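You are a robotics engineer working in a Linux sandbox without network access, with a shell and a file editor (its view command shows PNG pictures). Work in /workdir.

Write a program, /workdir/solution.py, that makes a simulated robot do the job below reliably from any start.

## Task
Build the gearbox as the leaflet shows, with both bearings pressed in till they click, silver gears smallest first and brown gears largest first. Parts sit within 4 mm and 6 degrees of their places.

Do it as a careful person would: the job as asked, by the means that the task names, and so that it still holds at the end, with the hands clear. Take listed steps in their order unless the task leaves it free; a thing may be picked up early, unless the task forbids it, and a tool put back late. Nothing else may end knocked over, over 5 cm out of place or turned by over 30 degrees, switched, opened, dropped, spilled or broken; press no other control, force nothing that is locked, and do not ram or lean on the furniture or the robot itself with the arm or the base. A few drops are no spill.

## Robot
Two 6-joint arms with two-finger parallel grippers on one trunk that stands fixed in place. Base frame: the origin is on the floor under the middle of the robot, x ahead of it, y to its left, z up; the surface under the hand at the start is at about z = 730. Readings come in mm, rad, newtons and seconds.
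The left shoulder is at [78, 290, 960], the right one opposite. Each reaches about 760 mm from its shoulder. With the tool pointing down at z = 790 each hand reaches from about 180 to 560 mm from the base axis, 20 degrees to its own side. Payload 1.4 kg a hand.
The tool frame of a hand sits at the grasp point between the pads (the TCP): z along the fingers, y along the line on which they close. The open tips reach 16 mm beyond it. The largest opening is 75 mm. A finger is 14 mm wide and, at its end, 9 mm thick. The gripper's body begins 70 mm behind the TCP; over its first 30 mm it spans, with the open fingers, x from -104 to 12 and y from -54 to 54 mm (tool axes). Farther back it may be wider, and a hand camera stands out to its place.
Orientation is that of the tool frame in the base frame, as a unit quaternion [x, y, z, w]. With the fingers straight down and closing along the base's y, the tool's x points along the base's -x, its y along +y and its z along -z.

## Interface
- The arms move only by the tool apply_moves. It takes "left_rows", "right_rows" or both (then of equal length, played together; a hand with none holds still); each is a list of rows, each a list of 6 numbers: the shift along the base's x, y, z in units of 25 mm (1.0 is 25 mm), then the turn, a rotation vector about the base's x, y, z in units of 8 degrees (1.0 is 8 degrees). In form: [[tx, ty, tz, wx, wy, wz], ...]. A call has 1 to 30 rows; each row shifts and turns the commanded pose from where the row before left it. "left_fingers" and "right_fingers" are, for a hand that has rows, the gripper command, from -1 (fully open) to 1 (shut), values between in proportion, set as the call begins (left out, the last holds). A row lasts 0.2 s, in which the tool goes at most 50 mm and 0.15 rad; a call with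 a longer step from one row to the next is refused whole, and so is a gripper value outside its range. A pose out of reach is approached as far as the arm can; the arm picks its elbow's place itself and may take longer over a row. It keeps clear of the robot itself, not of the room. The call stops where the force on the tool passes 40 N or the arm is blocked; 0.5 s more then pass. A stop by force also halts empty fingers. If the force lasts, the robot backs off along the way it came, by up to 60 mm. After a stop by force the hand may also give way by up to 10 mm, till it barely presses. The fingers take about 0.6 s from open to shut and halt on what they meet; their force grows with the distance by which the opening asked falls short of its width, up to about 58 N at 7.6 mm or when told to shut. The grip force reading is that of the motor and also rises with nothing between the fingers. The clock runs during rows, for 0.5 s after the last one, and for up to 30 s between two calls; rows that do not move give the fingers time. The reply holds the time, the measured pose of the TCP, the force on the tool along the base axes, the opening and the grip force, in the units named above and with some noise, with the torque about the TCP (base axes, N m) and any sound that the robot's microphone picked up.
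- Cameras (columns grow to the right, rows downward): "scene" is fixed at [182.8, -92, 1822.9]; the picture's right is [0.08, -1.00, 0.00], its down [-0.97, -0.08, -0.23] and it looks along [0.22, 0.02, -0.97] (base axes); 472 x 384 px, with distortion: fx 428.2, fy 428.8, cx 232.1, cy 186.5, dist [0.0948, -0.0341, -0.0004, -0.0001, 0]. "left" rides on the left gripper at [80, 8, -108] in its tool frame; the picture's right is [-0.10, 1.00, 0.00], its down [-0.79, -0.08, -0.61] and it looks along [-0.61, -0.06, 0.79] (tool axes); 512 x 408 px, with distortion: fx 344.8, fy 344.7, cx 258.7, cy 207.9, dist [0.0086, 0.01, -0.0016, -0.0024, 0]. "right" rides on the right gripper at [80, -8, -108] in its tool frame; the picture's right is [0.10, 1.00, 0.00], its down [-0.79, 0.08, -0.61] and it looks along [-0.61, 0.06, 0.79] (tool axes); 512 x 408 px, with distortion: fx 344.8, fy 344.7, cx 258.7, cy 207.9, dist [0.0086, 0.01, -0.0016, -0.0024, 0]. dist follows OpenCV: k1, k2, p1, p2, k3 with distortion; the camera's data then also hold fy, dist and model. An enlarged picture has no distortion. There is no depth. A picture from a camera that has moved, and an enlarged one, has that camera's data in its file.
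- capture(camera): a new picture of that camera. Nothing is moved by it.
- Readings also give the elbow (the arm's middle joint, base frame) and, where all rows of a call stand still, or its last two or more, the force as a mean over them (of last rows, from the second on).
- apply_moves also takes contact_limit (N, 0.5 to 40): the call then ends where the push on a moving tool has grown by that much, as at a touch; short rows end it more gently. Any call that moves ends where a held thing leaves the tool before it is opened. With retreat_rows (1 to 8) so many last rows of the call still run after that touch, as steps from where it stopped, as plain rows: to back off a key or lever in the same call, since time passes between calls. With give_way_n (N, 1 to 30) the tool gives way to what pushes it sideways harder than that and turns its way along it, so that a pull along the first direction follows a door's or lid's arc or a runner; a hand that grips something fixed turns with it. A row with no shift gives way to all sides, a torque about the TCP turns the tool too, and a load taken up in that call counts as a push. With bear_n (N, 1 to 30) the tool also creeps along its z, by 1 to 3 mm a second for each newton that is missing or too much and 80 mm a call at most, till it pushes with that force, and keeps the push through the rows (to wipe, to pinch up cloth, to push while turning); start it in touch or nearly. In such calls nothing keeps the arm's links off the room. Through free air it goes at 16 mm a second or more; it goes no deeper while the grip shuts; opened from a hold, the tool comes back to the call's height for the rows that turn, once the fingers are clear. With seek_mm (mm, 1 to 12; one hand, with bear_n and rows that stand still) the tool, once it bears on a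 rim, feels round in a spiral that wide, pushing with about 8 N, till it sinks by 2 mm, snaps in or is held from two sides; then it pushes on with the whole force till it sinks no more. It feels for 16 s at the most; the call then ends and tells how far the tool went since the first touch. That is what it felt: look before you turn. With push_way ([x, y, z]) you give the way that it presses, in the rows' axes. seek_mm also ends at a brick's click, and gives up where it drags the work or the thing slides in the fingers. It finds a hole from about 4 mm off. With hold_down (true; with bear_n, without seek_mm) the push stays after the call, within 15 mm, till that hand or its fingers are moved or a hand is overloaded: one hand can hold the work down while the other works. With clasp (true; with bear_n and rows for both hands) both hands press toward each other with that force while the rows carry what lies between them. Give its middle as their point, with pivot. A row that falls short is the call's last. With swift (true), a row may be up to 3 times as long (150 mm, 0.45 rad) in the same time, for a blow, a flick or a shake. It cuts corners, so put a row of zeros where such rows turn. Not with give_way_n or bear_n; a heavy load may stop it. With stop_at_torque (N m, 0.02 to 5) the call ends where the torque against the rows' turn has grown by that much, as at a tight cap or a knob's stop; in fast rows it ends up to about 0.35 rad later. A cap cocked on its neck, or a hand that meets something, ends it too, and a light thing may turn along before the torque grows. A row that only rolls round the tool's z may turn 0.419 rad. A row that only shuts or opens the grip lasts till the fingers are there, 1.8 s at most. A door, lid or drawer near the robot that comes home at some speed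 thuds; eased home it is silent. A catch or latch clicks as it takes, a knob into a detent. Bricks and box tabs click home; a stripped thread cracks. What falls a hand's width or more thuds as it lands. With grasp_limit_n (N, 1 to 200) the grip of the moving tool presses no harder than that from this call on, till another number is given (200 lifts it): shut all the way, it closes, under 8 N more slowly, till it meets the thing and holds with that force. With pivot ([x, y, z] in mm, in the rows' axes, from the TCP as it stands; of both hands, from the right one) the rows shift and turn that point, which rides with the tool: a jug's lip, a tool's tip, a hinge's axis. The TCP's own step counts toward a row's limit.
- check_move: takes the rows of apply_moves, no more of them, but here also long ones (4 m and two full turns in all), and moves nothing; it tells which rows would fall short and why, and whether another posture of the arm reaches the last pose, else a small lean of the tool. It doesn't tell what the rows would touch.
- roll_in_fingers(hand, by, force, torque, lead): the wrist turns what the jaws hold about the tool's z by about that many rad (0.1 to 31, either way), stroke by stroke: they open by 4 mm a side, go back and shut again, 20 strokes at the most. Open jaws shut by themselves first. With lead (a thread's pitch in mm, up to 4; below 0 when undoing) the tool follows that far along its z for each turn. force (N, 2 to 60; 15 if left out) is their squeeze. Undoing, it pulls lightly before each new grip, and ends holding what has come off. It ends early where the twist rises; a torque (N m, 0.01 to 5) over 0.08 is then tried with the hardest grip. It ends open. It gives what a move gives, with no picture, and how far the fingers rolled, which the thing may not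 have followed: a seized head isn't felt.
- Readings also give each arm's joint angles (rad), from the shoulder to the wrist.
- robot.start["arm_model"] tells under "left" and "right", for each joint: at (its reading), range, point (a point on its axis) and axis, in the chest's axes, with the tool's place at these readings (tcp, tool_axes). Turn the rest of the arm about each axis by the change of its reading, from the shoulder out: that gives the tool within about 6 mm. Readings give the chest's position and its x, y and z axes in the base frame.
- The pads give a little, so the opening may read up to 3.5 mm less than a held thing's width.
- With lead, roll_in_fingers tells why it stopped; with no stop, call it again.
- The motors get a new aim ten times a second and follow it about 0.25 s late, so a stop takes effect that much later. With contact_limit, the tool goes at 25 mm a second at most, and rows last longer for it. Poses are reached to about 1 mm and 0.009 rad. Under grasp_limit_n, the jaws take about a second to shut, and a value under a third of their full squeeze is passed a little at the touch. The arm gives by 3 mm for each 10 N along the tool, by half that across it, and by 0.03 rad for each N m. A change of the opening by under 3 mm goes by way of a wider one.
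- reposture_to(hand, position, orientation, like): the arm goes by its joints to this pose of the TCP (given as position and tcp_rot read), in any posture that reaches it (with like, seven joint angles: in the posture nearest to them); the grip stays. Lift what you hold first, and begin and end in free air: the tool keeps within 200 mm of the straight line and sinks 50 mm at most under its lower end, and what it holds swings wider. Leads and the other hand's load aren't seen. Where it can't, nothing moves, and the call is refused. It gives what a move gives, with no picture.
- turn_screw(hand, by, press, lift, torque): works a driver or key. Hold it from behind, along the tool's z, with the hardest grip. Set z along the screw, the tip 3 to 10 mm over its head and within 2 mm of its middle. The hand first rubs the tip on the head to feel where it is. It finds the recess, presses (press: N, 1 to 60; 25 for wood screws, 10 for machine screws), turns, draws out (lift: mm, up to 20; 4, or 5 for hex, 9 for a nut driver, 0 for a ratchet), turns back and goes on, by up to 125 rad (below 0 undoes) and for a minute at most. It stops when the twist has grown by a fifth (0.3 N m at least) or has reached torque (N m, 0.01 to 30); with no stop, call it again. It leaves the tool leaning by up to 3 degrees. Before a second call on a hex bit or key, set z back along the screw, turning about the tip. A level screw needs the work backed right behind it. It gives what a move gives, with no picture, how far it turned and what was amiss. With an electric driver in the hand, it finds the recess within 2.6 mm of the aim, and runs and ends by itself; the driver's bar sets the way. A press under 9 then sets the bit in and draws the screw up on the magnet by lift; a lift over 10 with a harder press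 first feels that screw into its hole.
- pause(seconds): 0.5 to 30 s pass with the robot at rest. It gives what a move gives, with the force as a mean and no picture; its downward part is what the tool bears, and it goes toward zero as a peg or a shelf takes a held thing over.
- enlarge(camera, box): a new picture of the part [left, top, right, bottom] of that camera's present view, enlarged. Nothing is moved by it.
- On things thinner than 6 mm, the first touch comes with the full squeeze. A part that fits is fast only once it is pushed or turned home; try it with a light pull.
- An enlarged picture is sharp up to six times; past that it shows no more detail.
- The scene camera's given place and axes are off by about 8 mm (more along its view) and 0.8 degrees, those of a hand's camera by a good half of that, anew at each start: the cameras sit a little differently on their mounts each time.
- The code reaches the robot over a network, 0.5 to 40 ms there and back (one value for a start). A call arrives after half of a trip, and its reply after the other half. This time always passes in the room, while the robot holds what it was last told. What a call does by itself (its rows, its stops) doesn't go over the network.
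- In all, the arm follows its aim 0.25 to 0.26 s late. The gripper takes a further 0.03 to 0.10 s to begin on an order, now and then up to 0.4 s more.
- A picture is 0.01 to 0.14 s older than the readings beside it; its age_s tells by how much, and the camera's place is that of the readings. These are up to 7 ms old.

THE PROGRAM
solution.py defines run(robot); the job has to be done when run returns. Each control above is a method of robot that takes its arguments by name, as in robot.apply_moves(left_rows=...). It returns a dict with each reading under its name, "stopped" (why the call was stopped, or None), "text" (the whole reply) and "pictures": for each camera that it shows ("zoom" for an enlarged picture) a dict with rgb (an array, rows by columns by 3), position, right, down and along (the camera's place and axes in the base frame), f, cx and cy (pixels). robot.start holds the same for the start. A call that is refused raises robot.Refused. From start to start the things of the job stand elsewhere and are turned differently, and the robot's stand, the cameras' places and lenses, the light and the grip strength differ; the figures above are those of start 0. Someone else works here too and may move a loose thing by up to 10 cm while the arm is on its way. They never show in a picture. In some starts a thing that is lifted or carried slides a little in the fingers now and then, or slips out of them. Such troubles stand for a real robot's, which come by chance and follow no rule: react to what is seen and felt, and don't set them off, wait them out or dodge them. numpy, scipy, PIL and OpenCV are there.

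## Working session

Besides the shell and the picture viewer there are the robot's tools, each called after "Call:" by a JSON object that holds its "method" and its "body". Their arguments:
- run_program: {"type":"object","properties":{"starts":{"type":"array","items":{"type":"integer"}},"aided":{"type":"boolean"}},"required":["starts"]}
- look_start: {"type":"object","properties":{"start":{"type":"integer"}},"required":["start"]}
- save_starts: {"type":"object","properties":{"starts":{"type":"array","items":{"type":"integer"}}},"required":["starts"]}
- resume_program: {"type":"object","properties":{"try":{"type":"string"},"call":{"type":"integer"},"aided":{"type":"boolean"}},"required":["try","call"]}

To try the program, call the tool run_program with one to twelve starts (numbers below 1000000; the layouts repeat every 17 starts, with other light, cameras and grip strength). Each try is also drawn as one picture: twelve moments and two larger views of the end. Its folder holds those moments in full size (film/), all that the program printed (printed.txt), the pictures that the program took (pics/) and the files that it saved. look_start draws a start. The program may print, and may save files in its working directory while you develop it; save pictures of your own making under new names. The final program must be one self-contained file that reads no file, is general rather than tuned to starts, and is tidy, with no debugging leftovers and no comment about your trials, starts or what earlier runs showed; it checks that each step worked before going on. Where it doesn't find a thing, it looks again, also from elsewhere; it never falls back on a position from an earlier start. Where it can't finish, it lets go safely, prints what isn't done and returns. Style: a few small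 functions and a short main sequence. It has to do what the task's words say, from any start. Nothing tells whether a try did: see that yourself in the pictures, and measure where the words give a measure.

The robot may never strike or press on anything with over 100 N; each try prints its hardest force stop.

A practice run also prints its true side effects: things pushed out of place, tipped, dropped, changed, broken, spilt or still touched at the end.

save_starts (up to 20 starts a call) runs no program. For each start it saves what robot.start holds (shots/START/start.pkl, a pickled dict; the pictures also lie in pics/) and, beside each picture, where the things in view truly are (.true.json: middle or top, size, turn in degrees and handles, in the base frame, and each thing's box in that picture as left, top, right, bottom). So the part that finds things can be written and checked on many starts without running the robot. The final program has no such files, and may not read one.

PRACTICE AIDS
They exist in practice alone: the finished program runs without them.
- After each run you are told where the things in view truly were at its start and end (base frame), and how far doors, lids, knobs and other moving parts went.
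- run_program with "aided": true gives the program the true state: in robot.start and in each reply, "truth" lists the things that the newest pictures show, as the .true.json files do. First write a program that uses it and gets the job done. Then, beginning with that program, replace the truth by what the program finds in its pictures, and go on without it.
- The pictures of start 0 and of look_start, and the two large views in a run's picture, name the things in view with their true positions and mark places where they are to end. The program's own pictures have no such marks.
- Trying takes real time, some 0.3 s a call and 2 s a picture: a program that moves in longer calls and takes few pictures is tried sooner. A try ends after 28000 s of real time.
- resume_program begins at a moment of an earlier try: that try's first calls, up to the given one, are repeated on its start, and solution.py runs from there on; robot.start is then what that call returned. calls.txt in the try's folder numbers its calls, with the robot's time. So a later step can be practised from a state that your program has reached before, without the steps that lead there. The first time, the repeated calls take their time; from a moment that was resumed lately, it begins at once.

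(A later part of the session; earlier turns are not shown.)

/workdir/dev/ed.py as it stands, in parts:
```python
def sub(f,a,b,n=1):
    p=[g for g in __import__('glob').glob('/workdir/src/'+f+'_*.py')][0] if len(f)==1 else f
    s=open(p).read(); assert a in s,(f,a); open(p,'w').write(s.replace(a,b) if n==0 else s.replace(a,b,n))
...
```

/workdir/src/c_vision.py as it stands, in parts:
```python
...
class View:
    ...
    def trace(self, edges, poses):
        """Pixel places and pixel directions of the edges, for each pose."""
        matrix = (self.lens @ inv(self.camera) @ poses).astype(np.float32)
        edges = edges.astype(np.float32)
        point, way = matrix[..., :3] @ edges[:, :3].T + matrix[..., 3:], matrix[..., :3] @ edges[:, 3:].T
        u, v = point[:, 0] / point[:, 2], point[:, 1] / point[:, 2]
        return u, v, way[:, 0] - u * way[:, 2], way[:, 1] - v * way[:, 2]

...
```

```bash
cd /workdir; cat src/e_bench.py src/f_plan.py
```

```text
# ---------------------------------------------------------------- what is on the table

GRID = np.array([[1.0, 0, 0], [0, 1, 700], [0, 0, 1]])      # from the table's x and y to a map's pixels
GRID_SIZE = (1100, 1400)
GRID_X, GRID_Y = np.meshgrid(*(np.arange(size, dtype=np.float32) - GRID[axis, 2] for axis, size in enumerate(GRID_SIZE)))


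def map_values(image, points):
    u, v = np.moveaxis(points[..., :2] + GRID[:2, 2] + 0.5, -1, 0).astype(int)
    return image[v.clip(0, GRID_SIZE[1] - 1), u.clip(0, GRID_SIZE[0] - 1)]


def footprint(lump):
    return cv2.convexHull(np.round(lump[:, :2] + GRID[:2, 2]).astype(np.int32))


class Bench:
    """The arms, and what they have seen of the housing, the parts and the table."""

    def __init__(self, robot):
        self.arms = [Arm(robot, "left"), Arm(robot, "right")]
        self.busy = self.arms[0]
        self.housing, self.parts = Housing(), leaflet_parts()
        self.clutter = np.ones(GRID_SIZE[::-1], np.float32)

    def use(self, arm):
        for other in self.arms:
            if other is not arm:
                other.park()
        self.busy = arm
        return arm

    def nearest_arm(self, point):
        return self.use(min(self.arms, key=lambda arm: norm(point - arm.base)))

    def seat(self, part):
        return self.housing.pose @ part.seat

    def off_seat(self, part):
        """How far from its place the part was last seen: under 1 it sits, under 4 it is nearly in.
        It can't lie too deep, so that counts for little."""
        x, y, z = part.place - carry(self.seat(part), part.middle)
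        return max(norm((x, y, max(z, z / 3))) / 3, tilt_of(part.pose) / 5)

    def in_reach(self, points):
        """Whether the points lie where the parts are laid out round the housing."""
        x, y, _ = np.moveaxis(points - self.housing.pose[:3, 3], -1, 0)
        return (-170 < x) & (x < 325) & (abs(y) < 430)

    def look(self, arm, thing=None, margin=0.0, width=100):
        """A picture round the thing, in which the hand and what is built up above the thing don't count."""
        points = None if thing is None else np.vstack(thing.lumps())
        if margin:
            points = np.vstack([points + margin * step for step in np.vstack([np.eye(3), -np.eye(3)])])
        view = arm.look(points, width)
        level = np.vstack(thing.lumps())[:, 2].max() if thing in self.parts else TABLE
        built = [lump for part in self.parts if part.fitted and part is not thing for lump in part.lumps()]
        view.hide(arm.lumps() + [np.maximum(lump, (-1e4, -1e4, level)) for lump in built if lump[:, 2].max() > level + 3])
        return view

    def gauge(self, arm, seen):
        """Corrects the arm's readings by the pose in which its camera has seen the housing."""
        arm.learn(self.housing.pose @ inv(seen) @ arm.tool)

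    def sight_housing(self, arm, slack):
        view = self.look(arm, self.housing, slack)
        self.housing.seen_from(view.eye)
        score, seen = view.follow(self.housing, self.housing.pose, slack)
        if score > self.housing.good:
            self.gauge(arm, seen)
        return score > self.housing.good

    def find_housing(self, arm):
        self.use(arm)
        for x, y in ((400, 0), (340, 100), (460, -100), (460, 100), (340, -100), (400, 0)):
            known = self.housing.pose is not None
            arm.travel(arm.view_pose(self.housing.place if known else np.array([x, y, TABLE]), 420, y / 10))
            if not arm.gauged:
                arm.gauge_fingers()
            found = arm.look(None, 510).search(self.housing)
            if found:
                if not known:
                    self.housing.pose = pose(np.r_[found[0][1][:2, 3], TABLE])
                self.gauge(arm, found[0][1])
                arm.travel(arm.view_pose(self.housing.place, 320))
                if self.sight_housing(arm, 12) and arm.gauged:
                    return self.calibrate(arm)
        raise Setback(f"the {arm.name} hand's camera did not find the housing and its own fingers")

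    def calibrate(self, arm):
        """Sights the housing in several postures, so that the arm's errors show."""
        for swing, pitch in ((45, 0), (35, 30), (-35, 30), (-45, 0)):
            arm.travel(arm.view_pose(self.housing.place, 260, swing * arm.side, pitch))
            self.sight_housing(arm, 15)

    def track(self, arm, part, slack, grace=0.13):
        """Looks closely at the part where it should be, and tells whether it is there."""
        view = self.look(arm, part, slack + 6)
        score, seen = view.follow(part, part.pose, slack)
        if view.believes(part, score + grace, seen):
            part.pose, part.score = part.steadied(seen, np.eye(4)), score
            return True
        return False

    def scan(self, arm, view, parts):
        """Searches the picture for these parts. A find at a new place is checked from close up."""
        finds = [(score, part, seen) for part in parts for score, seen in view.search(part, self.in_reach)]
        for score, part, seen in sorted(finds, key=lambda find: -find[0]):
            middle, before = carry(seen, part.middle), part.pose
            rivals = [other for other in self.parts if other is not part and other.pose is not None
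                      and norm(other.place - middle) < other.radius + part.radius - 3]
            same = before is not None and norm(part.place - middle) < 30
            if part not in parts or any(rival.score > score for rival in rivals):
                continue
            if before is not None and not same and score < max(part.good, part.score - 0.1):
                continue
            part.pose = seen
            if same or self.track(arm, part, 3, 0):
                parts = [other for other in parts if other is not part]
                for rival in rivals:
                    rival.pose = rival.pose if rival.fitted else None
            else:
                part.pose = before

    def note_clutter(self, view, middle, radius):
        """Enters the picture's strong edges round this point in the map of the table."""
        to_picture = (view.lens @ inv(view.camera) @ pose((0, 0, TABLE + 6)))[:, [0, 1, 3]] @ inv(GRID)
        layers = np.dstack([cv2.GaussianBlur(view.field[..., 2] ** 10 * view.shown, (0, 0), 1), view.shown])
        layers = cv2.warpPerspective(layers, to_picture, GRID_SIZE, flags=cv2.INTER_LINEAR | cv2.WARP_INVERSE_MAP)
        fresh = (layers[..., 1] > 0.9) & (np.hypot(GRID_X - middle[0], GRID_Y - middle[1]) < radius)
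        self.clutter[fresh] = cv2.dilate(layers[..., 0], np.ones((5, 5)))[fresh]

    def survey(self, wanted, near=None):
        """Looks over the table, cell by cell and then from other sides, till the wanted parts are found."""
        for shift, swing in ((0, 0), (-60, 25), (45, -25)):
            cells = [self.housing.pose[:3, 3] + (x + shift, y * side + shift * side / 2, 0) for side in (1, -1)
                     for x, y in ((-60, 90), (-60, 270), (90, 270), (240, 270), (240, 90), (90, 90))]
            for cell in cells if near is None else sorted(cells, key=lambda cell: norm(cell - near)):
                missing = [part for part in wanted if part.pose is None]
                if not missing and (near is not None or swing):
                    return
                arm = self.nearest_arm(cell)
                arm.travel(arm.view_pose(cell, 340, swing * arm.side))
                view = self.look(arm, width=300)
                self.note_clutter(view, cell, 160)
                self.scan(arm, view, [part for part in self.parts if part.pose is None])

    def find_again(self, part):
        """Looks for a part that has gone: in its seat, if it may have fallen there, and all over the table."""
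        if part.last_place is not None and norm((part.last_place - self.seat(part)[:3, 3])[:2]) < 30:
            part.pose = self.seat(part)
            self.busy.travel(self.busy.view_pose(part.place, 250))
            if self.sight_housing(self.busy, 12) and self.track(self.busy, part, 25):
                part.placed = True
                return
            part.pose = None
        self.survey([part], part.last_place)
        if part.pose is None:
            raise GiveUp(f"the {part.name} was not found")


# ---------------------------------------------------------------- planning

MARGINS = ((0, HOPELESS), (2, 15), (4, 6), (8, 2), (16, 1), (28, 0.5))


def skin(corners, step):
    """Points all over the surface of a lump of eight corners."""
    points = np.reshape(corners, (2, 2, 2, 3)).astype(float)
    for axis in range(3):
        first, last = np.moveaxis(points, axis, 0)
        points = np.moveaxis(np.linspace(first, last, int(norm(last - first, axis=-1).max() / step) + 2), 0, axis)
    outer = np.ones(points.shape[:3], bool)
    outer[1:-1, 1:-1, 1:-1] = False
    return points[outer]


def hand_points(opening):
    """Points on the fingers and their way in, the gripper's body and its camera, in the tool frame."""
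    way_in = [(x, side * (opening / 2 - 4), 16) for x in (-6, 0, 6) for side in (1, -1)]
    return np.vstack([skin(lump, step) for lump, step in zip(hand_lumps(opening), (6, 6, 10, 10, 10, 10))] + [way_in])


def raised(tools, height):
    return pose(np.multiply.outer(height, (0, 0, 1))) @ tools


def aloft(arm, tools, points):
    """The poses, raised till the points are at a safe height, and drawn back as suits the arm and its camera."""
    lift = np.maximum(SAFE - carry(tools, points)[..., 2].min(-1, keepdims=True), 0)
    back, inward = tools[..., :3, 2] * (-1, -1, 0), unit((arm.base - tools[..., :3, 3]) * (1, 1, 0))
    options = np.array([pose(lift * ((0, 0, 1) + slope * back) + pull * inward) @ tools
                        for pull in (0, 20, 40, 60) for slope in (0.8, 0.4, 0)])
    best = np.maximum(arm.strain(options), 0.6).argmin(0)
    return np.take_along_axis(options, best[None, ..., None, None], 0)[0]


class Relief:
    """Height maps of all that the hand must not touch, grown by each of the margins."""

    def __init__(self, bench, but, later=False):
        """With later, it is as it will be when the turn of the part that is left out has come."""
        lumps = bench.housing.lumps()
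        for index, part in enumerate(bench.parts):
            placed = bench.seat(part) if later and index < bench.parts.index(but) else part.pose
            if part is not but and placed is not None:
                lumps += [carry(placed, lump) for lump in part.body()]
        lumps.sort(key=lambda lump: lump[:, 2].max())
        x, y = GRID_X - bench.housing.place[0], GRID_Y - bench.housing.place[1]
        beside, corner = np.maximum(x - 315, abs(y) - 410), np.minimum(x - 170, abs(y) - 405)
        self.maps, self.clutter = [], bench.clutter
        for margin, _ in MARGINS:       # outside the parts' area stand other things, the tall ones far off
            self.maps.append(TABLE + np.maximum(2.5 * (beside + margin), 20 * (corner + margin)).clip(0))
            for lump in lumps:
                cv2.fillConvexPoly(self.maps[-1], footprint(lump), lump[:, 2].max())
                cv2.polylines(self.maps[-1], [footprint(lump)], True, lump[:, 2].max(), 2 * margin + 1)

    def cost(self, points):
        """For each set of points, how close it comes to things, and how cluttered the table is under it."""
        close = sum(price * (points[..., 2] < map_values(heights, points)).any(-1)
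                    for heights, (_, price) in zip(self.maps, MARGINS))
        return close + 10 * (map_values(self.clutter, points) * (points[..., 2] < TABLE + 12)).max(-1)


def strain_cost(arm, tools, rise):
    strain = np.maximum(arm.strain(tools), arm.strain(raised(tools, rise)))
    return 30 * np.maximum(strain - 0.3, 0) ** 2 + 1.5 * strain + HOPELESS * (strain > 1)


def effort(arm, relief, tools, opening, rise):
    """The cost of coming down on each pose from so much above it."""
    cost = strain_cost(arm, tools, rise)
    able, points = cost < HOPELESS, hand_points(opening)
    if able.any():
        near = raised(tools[able], rise)
        high = aloft(arm, near, points[::5])
        between = 0.6 * near + 0.4 * high
        cost[able] += (relief.cost(carry(tools[able], points)) + 0.3 * relief.cost(carry(between, points[::2]))
                       + HOPELESS * (np.maximum(arm.strain(high), arm.strain(between)) > 1))
    return cost


def seat_effort(bench, arm, relief, part, holds):
    """For each hold, the least cost of taking the part to its seat, and the pose it then has there."""
    seats = bench.seat(part) @ turn("z", np.arange(0, 360, 10 if part.round else 180))
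    cost = effort(arm, relief, raised(seats[:, None] @ holds, 6), part.width + 8, part.entry)
    return cost.min(0) + part.hold_cost(holds), seats[cost.argmin(0)]


def plan_pick(bench, part, arms, later=False):
    """The cost, the arm and the hold (the tool's pose in the part's frame) of the best way to take the part.
    A hold in which it can't well go to its seat costs the detour of setting it down and taking it anew."""
    relief, holds, plans = Relief(bench, part, later), part.holds(), []
    tools = raised(part.pose, max(-part.clearance(), 0)) @ holds
    for arm in arms:
        onward = np.minimum(seat_effort(bench, arm, relief, part, holds[0])[0], part.detour)
        cost = (effort(arm, relief, tools, part.width + 14, part.rise(part.pose)) + onward
                + angle_between(tools, arm.tool) / 60 + tilt_of(tools @ DOWN) / 30 + 12 * abs(holds[..., 2, 1]))
        for tool in part.tried:
            cost += 10 * np.exp(-(angle_between(tools, tool) / 25) ** 2 - (norm(part.place - tool[:3, 3]) / 60) ** 2)
        plans.append((cost.min(), arm, holds.reshape(-1, 4, 4)[cost.argmin()]))
    return min(plans, key=lambda plan: plan[0])


def plan_spot(bench, arm, part, laid):
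    """The cost and the tool's pose of setting the held part down at the best free place, to be taken again there."""
    relief, later = Relief(bench, part), Relief(bench, part, True)
    spots = bench.housing.pose[:3, 3] + [(x, y, 0) for x in range(-80, 240, 16) for y in range(-320, 340, 16)]
    room = cv2.distanceTransform(((bench.clutter < 0.3) & (relief.maps[0] <= TABLE)).astype(np.uint8), cv2.DIST_L2, 5)
    places = (pose(spots[map_values(room, spots) > 15])[:, None] @ turn("z", np.arange(0, 360, 20)) @ laid)
    places = places.reshape(-1, 4, 4)
    cost = np.maximum(28 - map_values(room, carry(places, np.vstack(part.body())[::3])).min(1), 0) ** 2 / 25
    holds, ways = part.holds()[::3 if part.round else 1], []
    under_table = carry(laid @ holds, hand_points(part.width + 14)[::3])[..., 2].min(-1) < 1
    for taker in bench.arms:
        onward = seat_effort(bench, taker, later, part, holds[0])[0] + HOPELESS * under_table
        for best in np.argsort(onward, axis=None)[:8]:
            again = places @ holds.reshape(-1, 4, 4)[best]
            ways.append(onward.flat[best] + strain_cost(taker, again, 30))
    grips = turn("z", np.arange(0, 360, 5)) @ inv(arm.grip)
    tools = places @ (grips[(laid @ grips)[:, 2, 2].argmin()] if part.round else grips[0])
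    cost += np.minimum(np.min(ways, axis=0), 40)
    shortlist = np.argsort(cost + strain_cost(arm, tools, 30) + RANDOM.random(len(cost)))[:400]
    cost = cost[shortlist] + effort(arm, later, raised(tools[shortlist], 3), part.width + 14, 30)
    cost += relief.cost(carry(raised(tools[shortlist], 3), hand_points(part.width + 14)))
    return cost.min(), tools[shortlist[cost.argmin()]]
```

```bash
cd /workdir; cat src/g_skills.py; cat dev/x_log.py dev/ov.sh dev/lg.sh dev/ed.py dev/mk.py
```

```text
# ---------------------------------------------------------------- handling a part

def steer(arm, aim, points, tolerance, tries=5):
    """Looks and moves in turn till these points of the tool are over those of the pose that aim gives.
    Tells how far off it ends."""
    for done in range(tries + 1):
        goal = aim()
        shifts, angle = carry(goal, points) - carry(arm.tool, points), angle_between(goal, arm.tool)
        off = max(norm(shifts[:, :2], axis=1).max(), abs(shifts[:, 2].mean()) - 2.5, angle / 1.5)
        if off < tolerance * (1 + 0.15 * done) or done == tries:
            return off
        arm.nudge(goal, exact=True)


def load_points(arm):
    return np.vstack([hand_points(arm.opening)] + arm.held_lumps(np.eye(4)))


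def rise_clear(arm):
    """Goes straight up as far as the arm easily can, then back to a safe height."""
    points = load_points(arm)
    lack = SAFE - carry(arm.tool, points)[:, 2].min()
    if lack > 8:
        heights = np.linspace(min(lack, 22), lack, 20)
        arm.move(raised(arm.tool, heights[arm.strain(raised(arm.tool, heights)) < 0.7].max(initial=heights[0])), 0.3)
        arm.travel(aloft(arm, arm.tool, points), 0.6)


def come_over(bench, arm, goal, rise):
    """Travels to the safe height over the goal."""
    bench.use(arm).travel(aloft(arm, raised(goal, rise), load_points(arm)), 0.6 if arm.held else 1.0)


def look_over(bench, arm, part):
    """Brings the map up to date round the part, which may have been moved."""
    bench.use(arm).travel(arm.view_pose(part.place, 230))
    if norm(part.place - bench.housing.place) < 190:
        bench.sight_housing(arm, 15)
    if not bench.track(arm, part, 18):
        raise Lost(part)
    view = bench.look(arm, part, 90)
    view.hide(arm.lumps() + part.lumps())
    bench.scan(arm, view, [other for other in bench.parts if other is not part and not other.fitted])
    bench.note_clutter(view, part.place, part.size + 70)
    cv2.fillConvexPoly(bench.clutter, footprint(np.vstack(part.lumps())), 0)


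def reach_for(bench, arm, part, hold):
    """Steers the open fingers down to their hold on the part."""
    like, rise = part.pose, part.rise(part.pose)

    def aim(height, slack=5):
        if arm.sees(part, part.pose) and not bench.track(arm, part, slack) and height:
            raise Lost(part)
        return raised(part.turned_like(part.pose, like) @ hold, height)

    arm.nudge(raised(like @ hold, rise + 16), exact=True)
    arm.nudge(aim(rise, 10), exact=True)
    if steer(arm, lambda: aim(rise), TIPS, 2.0) > 5:
        raise Setback(f"the hand did not get over the {part.name}")
    miss = (part.turned_like(part.pose, like) @ hold - arm.tool)[:3, 3]
    for _ in range(4):
        arm.nudge(pose(miss) @ arm.tool)
        miss = (aim(0) - arm.tool)[:3, 3]
        if abs(miss[2]) < part.leeway and norm(miss[:2]) < 3:
            return
        miss *= 0.8
    raise Setback(f"the fingers did not get down round the {part.name}")


def pick(bench, part):
    """Takes the part and lifts it."""
    arm = plan_pick(bench, part, bench.arms)[1]
    look_over(bench, arm, part)
    cost, arm, hold = plan_pick(bench, part, bench.arms)
    part.tried.append(part.pose @ hold)
    if cost > HOPELESS:
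        raise Setback(f"there is no way to take the {part.name}")
    come_over(bench, arm, part.pose @ hold, part.rise(part.pose))
    arm.open(part.width + 14)
    reach_for(bench, arm, part, hold)
    arm.shut(part)
    part.tried.pop()
    rise_clear(arm)


def check_hold(arm):
    """Finds how the part sits in the fingers."""
    part = arm.held
    if arm.opening < 0.4 * part.width:
        raise Lost(part)
    if not arm.sees(part, arm.tool @ arm.grip):
        return
    view = arm.look(np.vstack(arm.held_lumps(arm.tool)), 200)
    view.hide([])
    for slack in (4, 15):
        expected = arm.tool @ arm.grip
        score, seen = view.follow(part, expected, slack)
        if view.believes(part, score + 0.13, seen):
            arm.grip = inv(arm.tool) @ part.steadied(seen, expected)
            return
    raise Setback(f"can't tell how the {part.name} sits in the fingers")


def gauge(bench, arm):
    if not any(bench.sight_housing(arm, slack) for slack in (4, 12, 20)):
        raise Setback("lost sight of the housing")


def place(bench, arm, part, like):
    """Takes the held part to its seat, lowers it till it rests there and lets go."""
    def over_seat(height):
        return raised(part.turned_like(bench.seat(part), like) @ inv(arm.grip), height)

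    def aim(height):
        gauge(bench, arm)
        return over_seat(height)

    come_over(bench, arm, over_seat(0), part.entry)
    arm.nudge(over_seat(part.entry + (4 if bench.sight_housing(arm, 10) else 14)), exact=True)
    for width in (6, 9, 9):
        check_hold(arm)
        if steer(arm, lambda: aim(part.entry), carry(arm.grip, part.guides), 0.9, 6) > 4:
            continue
        arm.nudge(raised(arm.tool, -part.entry - 8), limit=15)
        if part.proud or (arm.tool - aim(0))[2, 3] > 2:
            arm.bear_down(15, seek_mm=width)
        height = (arm.tool - aim(0))[2, 3]
        if height < part.proud + 2:
            arm.open(part.width + 8)
            part.placed = True
            return rise_clear(arm)
        arm.move(raised(arm.tool, part.entry + 8 - height), 0.2)
    raise Setback(f"the {part.name} did not go in")


def set_down(bench, arm):
    """Puts the held part on a free spot of the table."""
    part = arm.held
    cost, goal = min((plan_spot(bench, arm, part, laid) for laid in part.lays()), key=lambda plan: plan[0])
    if cost > HOPELESS:
        raise Setback(f"there is no room to set the {part.name} down")
    come_over(bench, arm, goal, 30)
    arm.nudge(raised(goal, 25))
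    arm.nudge(raised(goal, -15), limit=8)
    if norm((arm.tool - goal)[:3, 3]) > 14:
        raise Setback(f"the {part.name} did not get down to the table")
    arm.open(part.width + 14)
    rise_clear(arm)


def deliver(bench, arm, part):
    """Takes the held part to its seat or, if its turn has not come or the hold is no good, to the table."""
    if not arm.spoilt:
        arm.spoilt = True
        check_hold(arm)
        if not all(other.fitted for other in bench.parts[:bench.parts.index(part)]):
            return set_down(bench, arm)
        cost, seats = seat_effort(bench, arm, Relief(bench, part), part, inv(arm.grip)[None])
        if cost[0] < part.detour + 5:
            return place(bench, arm, part, seats[0])
    part.detour = min(2 * part.detour, 60)
    set_down(bench, arm)


def press(bench, arm, part, force):
    """Pushes a bearing home with both fingertips, one of them on its high side, and listens for its click."""
    opening, tools = 1.3 * part.radius, bench.seat(part) @ part.holds(part.height).reshape(-1, 4, 4)
    cost = effort(arm, Relief(bench, part), tools, opening, 10) + (tilt_of(tools @ DOWN) / 10) ** 2
    cost += angle_between(tools, arm.tool) / 30 + 60 * abs(tools[:, :2, 0] @ part.pose[:2, 2])
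    goal = raised(tools[cost.argmin()], 14)
    come_over(bench, arm, goal, 0)
    arm.open(opening)
    arm.nudge(goal, exact=True)
    steer(arm, lambda: gauge(bench, arm) or goal, TIPS, 1.5)
    arm.clicked = False
    arm.nudge(raised(arm.tool, -24), limit=12)
    if not arm.clicked:
        arm.bear_down(force)
    rise_clear(arm)
    return arm.clicked


def inspect(bench, part):
    """Looks how the part lies in the housing, if need be from several sides. Tells how far off it is."""
    arm, offs = bench.busy, []
    for swing in (None, 0, 40, -40):
        if swing is not None:
            arm.travel(arm.view_pose(part.place, 230, swing))
        if bench.sight_housing(arm, 10) and (bench.track(arm, part, 8) or bench.track(arm, part, 20)):
            offs.append(bench.off_seat(part))
            if offs[-1] < 1 or offs[-1] > 1.6 or len(offs) == 2:
                return offs[-1]
    raise Lost(part)


def make_fast(bench, part):
    """Sees that the part sits. A bearing is first pressed in till it clicks."""
    off = inspect(bench, part)
    for force in (20, 30) if isinstance(part, Bearing) else ():
        if off < 4:
            clicked = press(bench, bench.busy, part, force)
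            off = inspect(bench, part)
            if clicked and off < 1:
                break
    part.fitted, part.placed = off < 1, False


def recover(bench, part, setback):
    """Takes note of a part that has gone, and brings the hand to a safe height."""
    arm = bench.busy
    arm.rest(1.0)
    if arm.held and arm.opening < 0.4 * part.width:
        arm.open(part.width + 14)
        setback = Lost(part)
    if isinstance(setback, Lost):
        part.last_place, part.pose, part.placed = part.place, None, False
    rise_clear(arm)


def shut_in(bench, part):
    """Whether the part could be taken now, but hardly once the gearbox has grown."""
    if part.pose is None or norm(part.place - bench.housing.place) > 220:
        return False
    later = plan_pick(bench, part, bench.arms, later=True)[0]
    return later > 25 and later > plan_pick(bench, part, bench.arms)[0] + 8


def work_on(bench, part, done):
    """Does whatever the part needs next, till the hands are empty and it is done."""
    setback = None
    for _ in range(30):
        try:
            if setback:
                setback, _ = None, recover(bench, part, setback)
            if bench.busy.held:
                deliver(bench, bench.busy, part)
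            elif done():
                return
            elif part.pose is None:
                bench.find_again(part)
            elif part.placed:
                make_fast(bench, part)
            else:
                pick(bench, part)
        except Setback as trouble:
            print(f"Trying again: {trouble}.")
            setback = trouble
    raise GiveUp(f"the {part.name} could not be brought to its place")


def withdraw(bench):
    """Sets down what a hand still holds, and takes both hands out of the way."""
    for arm in bench.arms:
        try:
            rise_clear(arm)
            if arm.held:
                set_down(bench, arm)
            arm.park()
        except (Setback, GiveUp) as setback:
            print(f"Could not withdraw: {setback}.")


def run(robot):
    bench = Bench(robot)
    try:
        for arm in bench.arms:
            bench.find_housing(arm)
        bench.survey(bench.parts)
        for part in bench.parts[3:]:
            work_on(bench, part, lambda: not shut_in(bench, part))
        for part in bench.parts:
            work_on(bench, part, lambda: part.fitted)
        print("The gearbox is built.")
    except (GiveUp, Setback, robot.Refused) as reason:
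        missing = ", ".join(part.name for part in bench.parts if not part.fitted)
        print(f"Stopped, as {reason}. Not built in: {missing}.")
    withdraw(bench)
# ---- development logging (not part of the final program)
import pickle as _pk, time as _t, os as _os, builtins as _b, traceback as _tb
cv2.setNumThreads(1); np.set_printoptions(precision=1,suppress=True,linewidth=200)
_out=open('log.txt','w'); _os.makedirs('v',exist_ok=True); _S=dict(n=0,t=0,calls=0,bench=None)
def _log(*a): _b.print('%6.1f'%_S['t'],*a,file=_out,flush=True)
def print(*a): _log('PRINT',*a)
def _wrap(owner,name,before=None,after=None):
    f=owner[name] if isinstance(owner,dict) else getattr(owner,name)
    def g(*a,**k):
        if before: before(*a,**k)
        r=f(*a,**k)
        if after: after(r,*a,**k)
        return r
    owner.__setitem__(name,g) if isinstance(owner,dict) else setattr(owner,name,g)
def _look(v,arm,*a,**k):
    _S['n']+=1; v.n=_S['n']
    _pk.dump(dict(jpg=cv2.imencode('.jpg',v.rgb,[1,95])[1],f=v.f,cx=v.lens[0,2],cy=v.lens[1,2],camera=v.camera,tool=arm.tool,w=arm.opening,h=arm.name),open('v/%d.pkl'%v.n,'wb'))
_wrap(Arm,'look',after=_look)
def _follow(r,v,th,placed,slack):
    _pk.dump((th.name,r[1],placed,r[0],slack,np.packbits(v.shown>0)),open('v/%d.fit'%v.n,'wb'))
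    _log('  see#%d'%v.n,th.name,'%.2f'%r[0],'c%.1f'%v.colour_share(th,r[1][None])[0],carry(r[1],th.middle),'d',carry(r[1],th.middle)-carry(placed,th.middle),'tilt %.1f'%tilt_of(r[1]))
_wrap(View,'follow',after=_follow)
def _send(r,arm,rows,**o):
    p=arm.reply; _S['t']=p['time']; rows=np.array(rows,float); extra=[l for l in p['text'].split('\n') if not l.startswith(('time','left','right','chest','stopped','picture')) and ':' in l or 'seek' in l]
    _log(' ',arm.name[0],'rows',len(rows),rows.sum(0),o or '','->',arm.tool[:3,3],'F',np.array(p[arm.name+'_force']),'w',arm.opening,'s%.2f'%arm.strain(arm.tool),('STOP '+r.split(': ',1)[-1][:32]) if r else '',*extra)
_wrap(Arm,'send',after=_send)
_G=globals()
def _plan(r,bench,part,*a,**k):
    T=part.pose@r[2]; _log(' plan',part.name,'cost %.1f'%r[0],r[1].name,'slant %.0f'%np.degrees(np.arctan2(-r[2][2,0],-r[2][2,2])),'off %.0f'%part.measure(r[2])[1],'pitch %.0f'%(180-tilt_of(T)),'head %.0f'%heading(-T[:3,0]),'at',part.place)
_wrap(_G,'plan_pick',after=_plan)
_wrap(_G,'steer',after=lambda r,*a,**k:_log(' steer off %.2f'%r))
_wrap(_G,'inspect',after=lambda r,b,p:_log(' MISFIT',p.name,r<1,p.place-carry(b.seat(p),p.middle),'%.1f'%tilt_of(p.pose)))
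def _gauge(r,b,arm,*a):
    if arm.held:
        T=arm.tool@arm.grip; S=arm.held.turned_like(b.seat(arm.held),T); _log('   err',(carry(T,arm.held.guides)-carry(S,arm.held.guides)).ravel(),'tilt %.1f'%tilt_of(T))
_wrap(Bench,'gauge',after=_gauge)
_wrap(_G,'check_hold',after=lambda r,arm,*a:_log(' hold',arm.held.name,carry(arm.grip,(0,0,arm.held.grip_height)),'slant %.1f side %.1f'%(arm.held.measure(inv(arm.grip))[0],np.degrees(arm.grip[1,2])),'w',arm.opening))
for _n in('pick','place','press','set_down','drag','inspect','deliver','make_fast'):
    if _n in _G: _wrap(_G,_n,before=lambda *a,_n=_n,**k:_log('==',_n,*[x.name for x in a if hasattr(x,'name')],'calls',_S['calls']))
_wrap(Bench,'survey',before=lambda *a,**k:_log('== survey'),after=lambda r,b,*a,**k:_log(' map','; '.join(f"{p.name} {None if p.pose is None else np.round(p.place).astype(int)} {p.score:.2f}" for p in b.parts if not p.fitted)))
_wrap(Bench,'__init__',after=lambda r,b,*a:_S.update(bench=b))
class _Counter:
    def __init__(s,r): s._r=r
    def __getattr__(s,n):
        f=getattr(s._r,n)
        if not callable(f) or isinstance(f,type): return f
        def g(*a,**k): _S['calls']+=1; r=f(*a,**k); _S['rt']=r.get('time',_S.get('rt')); return r
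        return g
def _save(bench,*a,**k):
    th=lambda p:{k:v for k,v in p.__dict__.items() if k in('pose','score','last_place','placed','fitted','tried','detour')}
    ar=lambda a:{k:(v.name if k=='held' and v else v) for k,v in a.__dict__.items() if k not in('robot','reply')}
    _os.makedirs('st',exist_ok=True)
    _pk.dump(dict(parts=[th(p) for p in bench.parts],housing=bench.housing.pose,arms=[ar(a) for a in bench.arms],busy=bench.busy.name,clutter=cv2.imencode('.png',(bench.clutter*255).astype(np.uint8))[1]),open('st/%d_%.1f.pkl'%(_S['calls'],_S['rt']),'wb'))
for _n in('pick','deliver','make_fast'): _wrap(_G,_n,before=_save)
_binit=Bench.__init__
def _resume(b,robot):
    if robot.start['time']<1: return _binit(b,robot)
    import glob
    f=sorted(glob.glob('/workdir/runs/*_start%s*/st/*_%.1f.pkl'%(_os.getcwd().split('start')[-1].split('_')[0].split('/')[0] if 'start' in _os.getcwd() else '',robot.start['time'])))[-1]; D=_pk.load(open(f,'rb')); _log('RESUME',f)
    b.housing,b.parts=Housing(),leaflet_parts(); b.housing.pose=D['housing']; b.arms=[]; b.clutter=cv2.imdecode(D['clutter'],0).astype(np.float32)/255
    for p,d in zip(b.parts,D['parts']): p.__dict__.update(d)
    for d in D['arms']:
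        a=Arm.__new__(Arm); a.__dict__.update(d); a.robot=robot; a.held={p.name:p for p in b.parts}.get(a.held); b.arms.append(a)
    r=robot.pause(seconds=.5); _S['calls']+=int(f.split('/')[-1].split('_')[0])
    for a in b.arms: a.note(r)
    b.busy=[a for a in b.arms if a.name==D['busy']][0]; _S['bench']=b; _fh,_sv=b.find_housing,b.survey
    b.find_housing=lambda arm:None; b.survey=lambda w,*a:None if w is b.parts else _sv(w,*a)
Bench.__init__=_resume
_work=work_on
def work_on(bench,part,done):
    if not part.fitted: _work(bench,part,done)
    if part.name==STOP_AFTER and part.fitted: raise GiveUp('dev stop')
STOP_AFTER=None
_si=shut_in
def shut_in(b,p): return not any(q.fitted or q.placed for q in b.parts) and _si(b,p)
_run=run
def run(robot):
    t=_t.time()
    try: _run(_Counter(robot))
    except Exception: _log(_tb.format_exc()); _b.print('CRASH')
    b=_S['bench']; _b.print('fitted',sum(p.fitted for p in b.parts)); _log('END real %.0f'%(_t.time()-t),'cpu %.0f'%_t.process_time(),'calls',_S['calls'],'fitted',sum(p.fitted for p in b.parts),'housing',b.housing.pose[:3,3]); cv2.imwrite('clutter.png',(b.clutter*255).astype(np.uint8))
#!/bin/bash
# ov.sh RUN: troubles and end of each log
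for d in /workdir/runs/$1*; do echo "## $(basename $d)"; grep -E "PRINT|END|Error|== (set_down|survey|drag)|MISFIT.*False" $d/log.txt | sed -e 's/  */ /g' -e 's/PRINT //' -e 's/Trying again: //' | cut -c1-150 | head -${2:-14}; done
#!/bin/bash
# lg.sh RUN [from-pattern] [lines]: the log without free-air moves
f=$(ls -d /workdir/runs/$1* | tail -1)/log.txt
awk -v p="${2:-== install}" 'index($0,p){s=1} s&&!(/ rows /&&!/\{/&&!/stop/)' $f | sed -e "s/{'contact_limit': \([0-9]*\)}/L\1/" -e 's/  */ /g' -e 's/\[ /[/g' | cut -c1-230 | head -${3:-100}
def sub(f,a,b,n=1):
    p=[g for g in __import__('glob').glob('/workdir/src/'+f+'_*.py')][0] if len(f)==1 else f
    s=open(p).read(); assert a in s,(f,a); open(p,'w').write(s.replace(a,b) if n==0 else s.replace(a,b,n))
def func(f,name,new):
    """replace a whole function/method"""
    import re
    p=[g for g in __import__('glob').glob('/workdir/src/'+f+'_*.py')][0]; s=open(p).read()
    m=re.search(r'^( *)def '+name+r'\(',s,re.M); ind=m[1]
    e=re.search(r'\n+(?= {0,%d}\S)'%len(ind),s[m.end():]); end=m.end()+e.start() if e else len(s.rstrip('\n'))
    if new.strip(): s=s[:m.start()]+new.strip('\n')+s[end:]
    else: s=s[:m.start()].rstrip('\n')+s[end:]
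    open(p,'w').write(s)
import glob,sys
src=''.join(open(f).read() for f in sorted(glob.glob('/workdir/src/[a-y]_*.py')))
for f in sys.argv[1:]: src+='\n\n'+open(f).read()
open('/workdir/solution.py','w').write(src.rstrip('\n')+'\n'); compile(src,'s','exec'); print(src.count('\n'),'lines')
```

```bash
cd /workdir/dev && python3 - <<'E'
from ed import *
sub('c',"        u, v = point[:, 0] / point[:, 2], point[:, 1] / point[:, 2]\n","        u, v = (point[:, axis] / np.maximum(point[:, 2], 1) for axis in (0, 1))\n")
E
python3 mk.py x_log.py
```

```text
1488 lines
```

Call:
{"method": "run_program", "body": {"starts": [0,13,5,10]}}

```text
start 0: the program ran to its end; ended at 927 s after 574 calls; force stops 0; side effects: none; picture: runs/024_start0/film.png
truly, at the start (base frame, mm): silver gear shaft middle [324.0, 161.0, 777.0], turned -79.0 degrees; small silver gear middle [271.0, -85.0, 736.0], turned -106.0 degrees; medium silver gear middle [510.0, -319.0, 736.0], turned 180.0 degrees; large silver gear middle [555.0, -241.0, 740.0], turned -61.0 degrees; brown gear shaft middle [272.0, 164.0, 769.0], turned -168.0 degrees; large brown gear middle [554.0, 60.0, 740.0], turned -5.0 degrees; medium brown gear middle [606.0, 319.0, 736.0], turned -103.0 degrees; small brown gear middle [338.0, -251.0, 736.0], turned -164.0 degrees; shaft bridge middle [420.0, -231.0, 736.0], turned -89.0 degrees; small red-sealed bearing middle [633.0, 134.0, 734.0], turned -151.0 degrees; large red-sealed bearing middle [538.0, 134.0, 740.0], turned 179.0 degrees; cork clutch disc middle [368.0, -435.0, 744.0], turned -90.0 degrees; shaft block middle [376.0, 202.0, 742.0], turned -91.0 degrees; cork clutch disc middle [368.0, -579.0, 744.0], turned -76.0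 degrees; ribbed drain board middle [440.0, -507.0, 736.0], turned -90.0 degrees; cork clutch disc middle [512.0, -435.0, 744.0], turned -62.0 degrees
truly, at the end (base frame, mm): silver gear shaft middle [375.0, 17.0, 782.0], turned 173.0 degrees; small silver gear middle [375.0, 17.0, 773.0], turned -56.0 degrees; large silver gear middle [375.0, 17.0, 799.0], turned -50.0 degrees; brown gear shaft middle [375.0, -26.0, 782.0], turned 155.0 degrees; large brown gear middle [375.0, -26.0, 773.0], turned -96.0 degrees; medium brown gear middle [375.0, -27.0, 786.0], turned 140.0 degrees; small brown gear middle [375.0, -27.0, 799.0], turned -52.0 degrees; shaft bridge middle [375.0, -5.0, 813.0], turned 90.0 degrees; small red-sealed bearing middle [375.0, 17.0, 760.0], turned -123.0 degrees; large red-sealed bearing middle [375.0, -26.0, 758.0], turned 105.0 degrees; yellow bump stop middle [340.0, 480.0, 741.0], turned -90.0 degrees; cork clutch disc middle [368.0, -435.0, 744.0], turned -90.0 degrees; cork clutch disc middle [368.0, -579.0, 744.0], turned -76.0 degrees; black spring cap middle [440.0, 460.0, 739.0], turned -90.0 degrees; ribbed drain board middle [440.0, -507.0, 736.0], turned -90.0 degrees; cork clutch disc middle [512.0, -435.0, 744.0], turned -62.0 degrees
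fitted 11

start 13: the program ran to its end; ended at 1096 s after 685 calls; force stops 0; side effects: none; picture: runs/024_start13/film.png
truly, at the start (base frame, mm): silver gear shaft middle [433.0, 76.0, 769.0], turned 151.0 degrees; small silver gear middle [315.0, 0.0, 736.0], turned -7.0 degrees; medium silver gear middle [718.0, -234.0, 736.0], turned -99.0 degrees; large silver gear middle [604.0, 148.0, 740.0], turned -20.0 degrees; brown gear shaft middle [675.0, 78.0, 769.0], turned -100.0 degrees; large brown gear middle [596.0, -10.0, 740.0], turned -52.0 degrees; medium brown gear middle [647.0, 267.0, 736.0], turned -106.0 degrees; small brown gear middle [520.0, -136.0, 736.0], turned 86.0 degrees; shaft bridge middle [389.0, -289.0, 736.0], turned 125.0 degrees; small red-sealed bearing middle [291.0, 87.0, 734.0], turned -126.0 degrees; large red-sealed bearing middle [350.0, 209.0, 744.0], turned -104.0 degrees; shaft block middle [417.0, 182.0, 742.0], turned -100.0 degrees; long gear tray middle [596.0, -55.0, 735.0], turned -90.0 degrees; black spring cap middle [490.0, 410.0, 739.0], turned -90.0 degrees
truly, at the end (base frame, mm): silver gear shaft middle [425.0, -33.0, 782.0], turned 125.0 degrees; small silver gear middle [425.0, -34.0, 773.0], turned 16.0 degrees; medium silver gear middle [426.0, -33.0, 786.0], turned -24.0 degrees; large silver gear middle [425.0, -34.0, 799.0], turned -99.0 degrees; brown gear shaft middle [425.0, -76.0, 782.0], turned -97.0 degrees; large brown gear middle [426.0, -77.0, 773.0], turned -30.0 degrees; medium brown gear middle [425.0, -76.0, 786.0], turned 168.0 degrees; small brown gear middle [425.0, -77.0, 799.0], turned 166.0 degrees; shaft bridge middle [425.0, -55.0, 813.0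], turned -90.0 degrees; small red-sealed bearing middle [425.0, -33.0, 760.0], turned -175.0 degrees; large red-sealed bearing middle [425.0, -76.0, 758.0], turned -164.0 degrees; yellow bump stop middle [390.0, 430.0, 741.0], turned -90.0 degrees; cork clutch disc middle [418.0, -485.0, 744.0], turned -90.0 degrees; cork clutch disc middle [418.0, -629.0, 744.0], turned -76.0 degrees; spring collar middle [390.0, 660.0, 739.0], turned -90.0 degrees; black spring cap middle [490.0, 410.0, 739.0], turned -90.0 degrees
fitted 11

start 5: the program ran to its end; ended at 2439 s after 1264 calls; force stops 0; side effects: none; picture: runs/024_start5/film.png
truly, at the start (base frame, mm): silver gear shaft middle [450.0, 55.0, 746.0], turned 74.0 degrees; small silver gear middle [250.0, 279.0, 736.0], turned 58.0 degrees; medium silver gear middle [301.0, -304.0, 736.0], turned 152.0 degrees; large silver gear middle [510.0, -290.0, 740.0], turned 103.0 degrees; brown gear shaft middle [311.0, -167.0, 777.0], turned -44.0 degrees; large brown gear middle [495.0, 92.0, 740.0], turned 114.0 degrees; medium brown gear middle [465.0, 172.0, 740.0], turned 60.0 degrees; small brown gear middle [487.0, -47.0, 740.0], turned 12.0 degrees; shaft bridge middle [231.0, -162.0, 736.0], turned 93.0 degrees; small red-sealed bearing middle [225.0, 203.0, 734.0], turned 145.0 degrees; large red-sealed bearing middle [226.0, 32.0, 736.0], turned -75.0 degrees; yellow bump stop middle [290.0, 430.0, 741.0], turned -90.0 degrees; black spring cap middle [390.0, 410.0, 739.0], turned -90.0 degrees; spring collar middle [290.0, 660.0, 739.0], turned -90.0 degrees; red shock spring middle [460.0, 650.0, 787.0], turned -90.0 degrees; long gear tray middle [498.0, -71.0, 735.0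], turned -89.0 degrees
truly, at the end (base frame, mm): silver gear shaft middle [325.0, -33.0, 782.0], turned 22.0 degrees; small silver gear middle [250.0, 279.0, 736.0], turned 58.0 degrees; medium silver gear middle [301.0, -304.0, 736.0], turned 152.0 degrees; large silver gear middle [510.0, -290.0, 740.0], turned 103.0 degrees; brown gear shaft middle [356.0, -104.0, 757.0], turned 150.0 degrees; large brown gear middle [469.0, 263.0, 736.0], turned -32.0 degrees; medium brown gear middle [465.0, 172.0, 740.0], turned 60.0 degrees; small brown gear middle [487.0, -47.0, 740.0], turned 12.0 degrees; shaft bridge middle [231.0, -162.0, 736.0], turned 93.0 degrees; small red-sealed bearing middle [325.0, -33.0, 760.0], turned 81.0 degrees; large red-sealed bearing middle [325.0, -76.0, 759.0], turned -162.0 degrees; yellow bump stop middle [290.0, 430.0, 741.0], turned -90.0 degrees; cork clutch disc middle [318.0, -485.0, 744.0], turned -90.0 degrees; black spring cap middle [390.0, 410.0, 739.0], turned -90.0 degrees; spring collar middle [290.0, 660.0, 739.0], turned -90.0 degrees; cork clutch disc middle [318.0, -629.0, 744.0], turned -76.0 degrees
fitted 4

start 10: the program ran to its end; ended at 1448 s after 822 calls; force stops 0; side effects: none; picture: runs/024_start10/film.png
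truly, at the start (base frame, mm): silver gear shaft middle [588.0, -52.0, 769.0], turned -160.0 degrees; small silver gear middle [361.0, 247.0, 736.0], turned 50.0 degrees; medium silver gear middle [375.0, -395.0, 736.0], turned -141.0 degrees; large silver gear middle [496.0, -194.0, 740.0], turned -9.0 degrees; brown gear shaft middle [441.0, -100.0, 746.0], turned -134.0 degrees; large brown gear middle [525.0, 26.0, 740.0], turned 151.0 degrees; medium brown gear middle [502.0, -111.0, 740.0], turned 153.0 degrees; small brown gear middle [416.0, -41.0, 740.0], turned 19.0 degrees; shaft bridge middle [263.0, -281.0, 736.0], turned -55.0 degrees; small red-sealed bearing middle [601.0, 202.0, 734.0], turned -93.0 degrees; large red-sealed bearing middle [277.0, 120.0, 744.0], turned 142.0 degrees; yellow bump stop middle [290.0, 380.0, 741.0], turned -90.0 degrees; black spring cap middle [390.0, 360.0, 739.0], turned -90.0 degrees; red shock spring middle [460.0, 600.0, 787.0], turned -90.0 degrees; spring collar middle [290.0, 610.0, 739.0], turned -90.0 degrees; cork clutch disc middle [318.0, -535.0, 744.0], turned -90.0 degrees
truly, at the end (base frame, mm): silver gear shaft middle [325.0, -83.0, 782.0], turned -119.0 degrees; small silver gear middle [325.0, -84.0, 773.0], turned 96.0 degrees; medium silver gear middle [325.0, -84.0, 786.0], turned -65.0 degrees; large silver gear middle [325.0, -84.0, 799.0], turned 53.0 degrees; brown gear shaft middle [325.0, -127.0, 782.0], turned -93.0 degrees; large brown gear middle [325.0, -127.0, 773.0], turned 111.0 degrees; medium brown gear middle [325.0, -127.0, 786.0], turned 70.0 degrees; small brown gear middle [324.0, -127.0, 799.0], turned 17.0 degrees; shaft bridge middle [325.0, -105.0, 813.0], turned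 90.0 degrees; yellow bump stop middle [290.0, 380.0, 741.0], turned -90.0 degrees; cork clutch disc middle [318.0, -535.0, 744.0], turned -90.0 degrees; spring collar middle [290.0, 610.0, 739.0], turned -90.0 degrees; black spring cap middle [390.0, 360.0, 739.0], turned -90.0 degrees; ribbed drain board middle [390.0, -607.0, 736.0], turned -90.0 degrees; red shock spring middle [460.0, 600.0, 787.0], turned -90.0 degrees; cork clutch disc middle [462.0, -535.0, 744.0], turned -62.0 degrees
fitted 11
```

View /workdir/runs/024_start0/film.png

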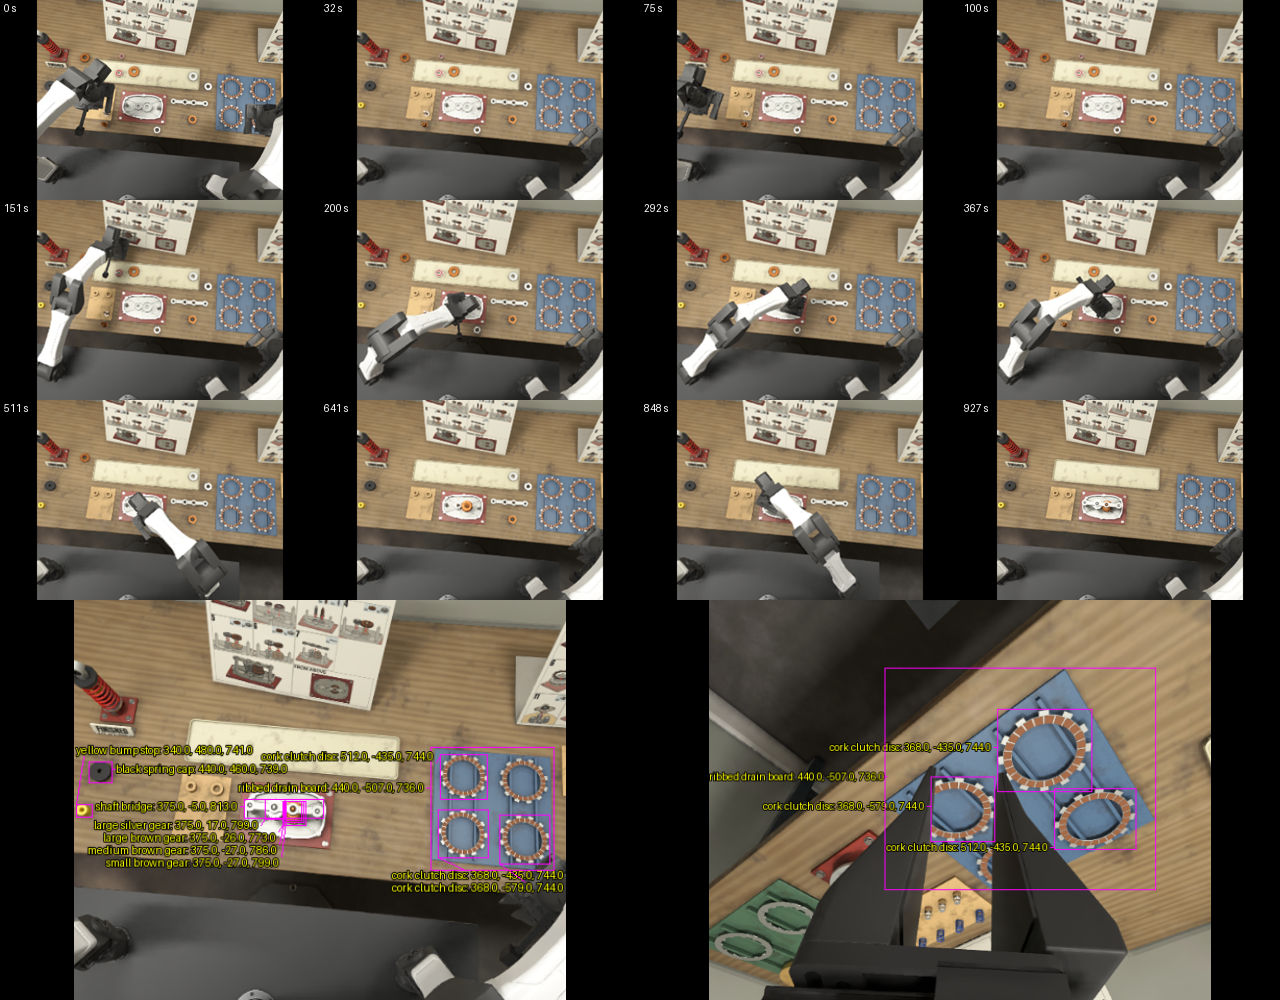

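```bash
cd /workdir; dev/ov.sh 024 40; ls runs/024_start0
```

```text
## 024_start0
 56.9 == survey
 919.9 The gearbox is built.
 927.3 END real 946 cpu 111 calls 574 fitted 11 housing [378.8 -17.8 730. ]
## 024_start10
 61.0 == survey
 411.3 == set_down right calls 250
 465.1 == set_down right calls 276
 517.2 the right arm was stopped on its way.
 520.0 == survey
 627.0 the left arm was stopped on its way.
 632.6 == survey
 832.8 the small silver gear did not go in.
 836.0 == set_down left calls 474
 995.9 the small silver gear did not go in.
1000.3 == set_down left calls 547
1134.0 the right arm was stopped on its way.
1139.5 == survey
1360.2 the bridge is not where it should be.
1360.2 == survey
1440.0 The gearbox is built.
1447.7 END real 1448 cpu 165 calls 822 fitted 11 housing [ 311.9 -120.8 730. ]
## 024_start13
 61.0 == survey
 663.9 the medium silver gear is not where it should be.
 669.3 == survey
 688.7 the medium silver gear is not where it should be.
 694.0 == survey
 714.9 the medium silver gear is not where it should be.
 720.3 == survey
 756.6 the medium silver gear is not where it should be.
 762.1 == survey
 799.8 the medium silver gear is not where it should be.
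 805.3 == survey
 837.7 the fingers did not get down round the medium silver gear.
1087.9 The gearbox is built.
1095.9 END real 1001 cpu 129 calls 685 fitted 11 housing [420.4 -56.3 730. ]
## 024_start5
 60.6 == survey
 138.7 the right arm did not get where it was sent.
 144.3 the right arm did not get where it was sent.
 150.4 the right arm did not get where it was sent.
 155.9 the right arm did not get where it was sent.
 162.3 the right arm did not get where it was sent.
 168.4 the right arm did not get where it was sent.
 174.5 the right arm did not get where it was sent.
 180.4 the right arm did not get where it was sent.
 187.0 the right arm did not get where it was sent.
 193.0 the right arm did not get where it was sent.
 199.8 the right arm did not get where it was sent.
 205.7 the right arm did not get where it was sent.
 213.3 the right arm did not get where it was sent.
 298.3 MISFIT small bearing False [-3.3 5.4 4.1] 0.0
 319.7 MISFIT small bearing False [-3.7 7. 2.6] 0.0
 339.9 MISFIT small bearing False [-4.2 8.2 1.2] 0.0
 514.4 can't tell how the large bearing sits in the fingers.
 519.8 == set_down right calls 315
 681.1 == set_down left calls 394
 731.3 == set_down left calls 420
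 801.5 can't tell how the silver shaft sits in the fingers.
 806.3 == set_down left calls 458
1071.8 the large brown gear did not go in.
1075.3 == set_down left calls 608
1219.5 the large brown gear did not go in.
1222.9 == set_down left calls 681
1364.5 the large brown gear did not go in.
1367.7 == set_down left calls 750
1505.2 the large brown gear did not go in.
1508.4 == set_down left calls 819
1643.2 the large brown gear did not go in.
1646.4 == set_down left calls 888
1789.1 the large brown gear did not go in.
1792.3 == set_down left calls 953
1942.4 the large brown gear did not go in.
1945.6 == set_down left calls 1030
2099.8 the large brown gear did not go in.
2103.0 == set_down left calls 1107
2248.0 the large brown gear did not go in.
calls.txt
clutter.png
film
film.png
log.txt
pics
printed.txt
solution.py
st
v
```

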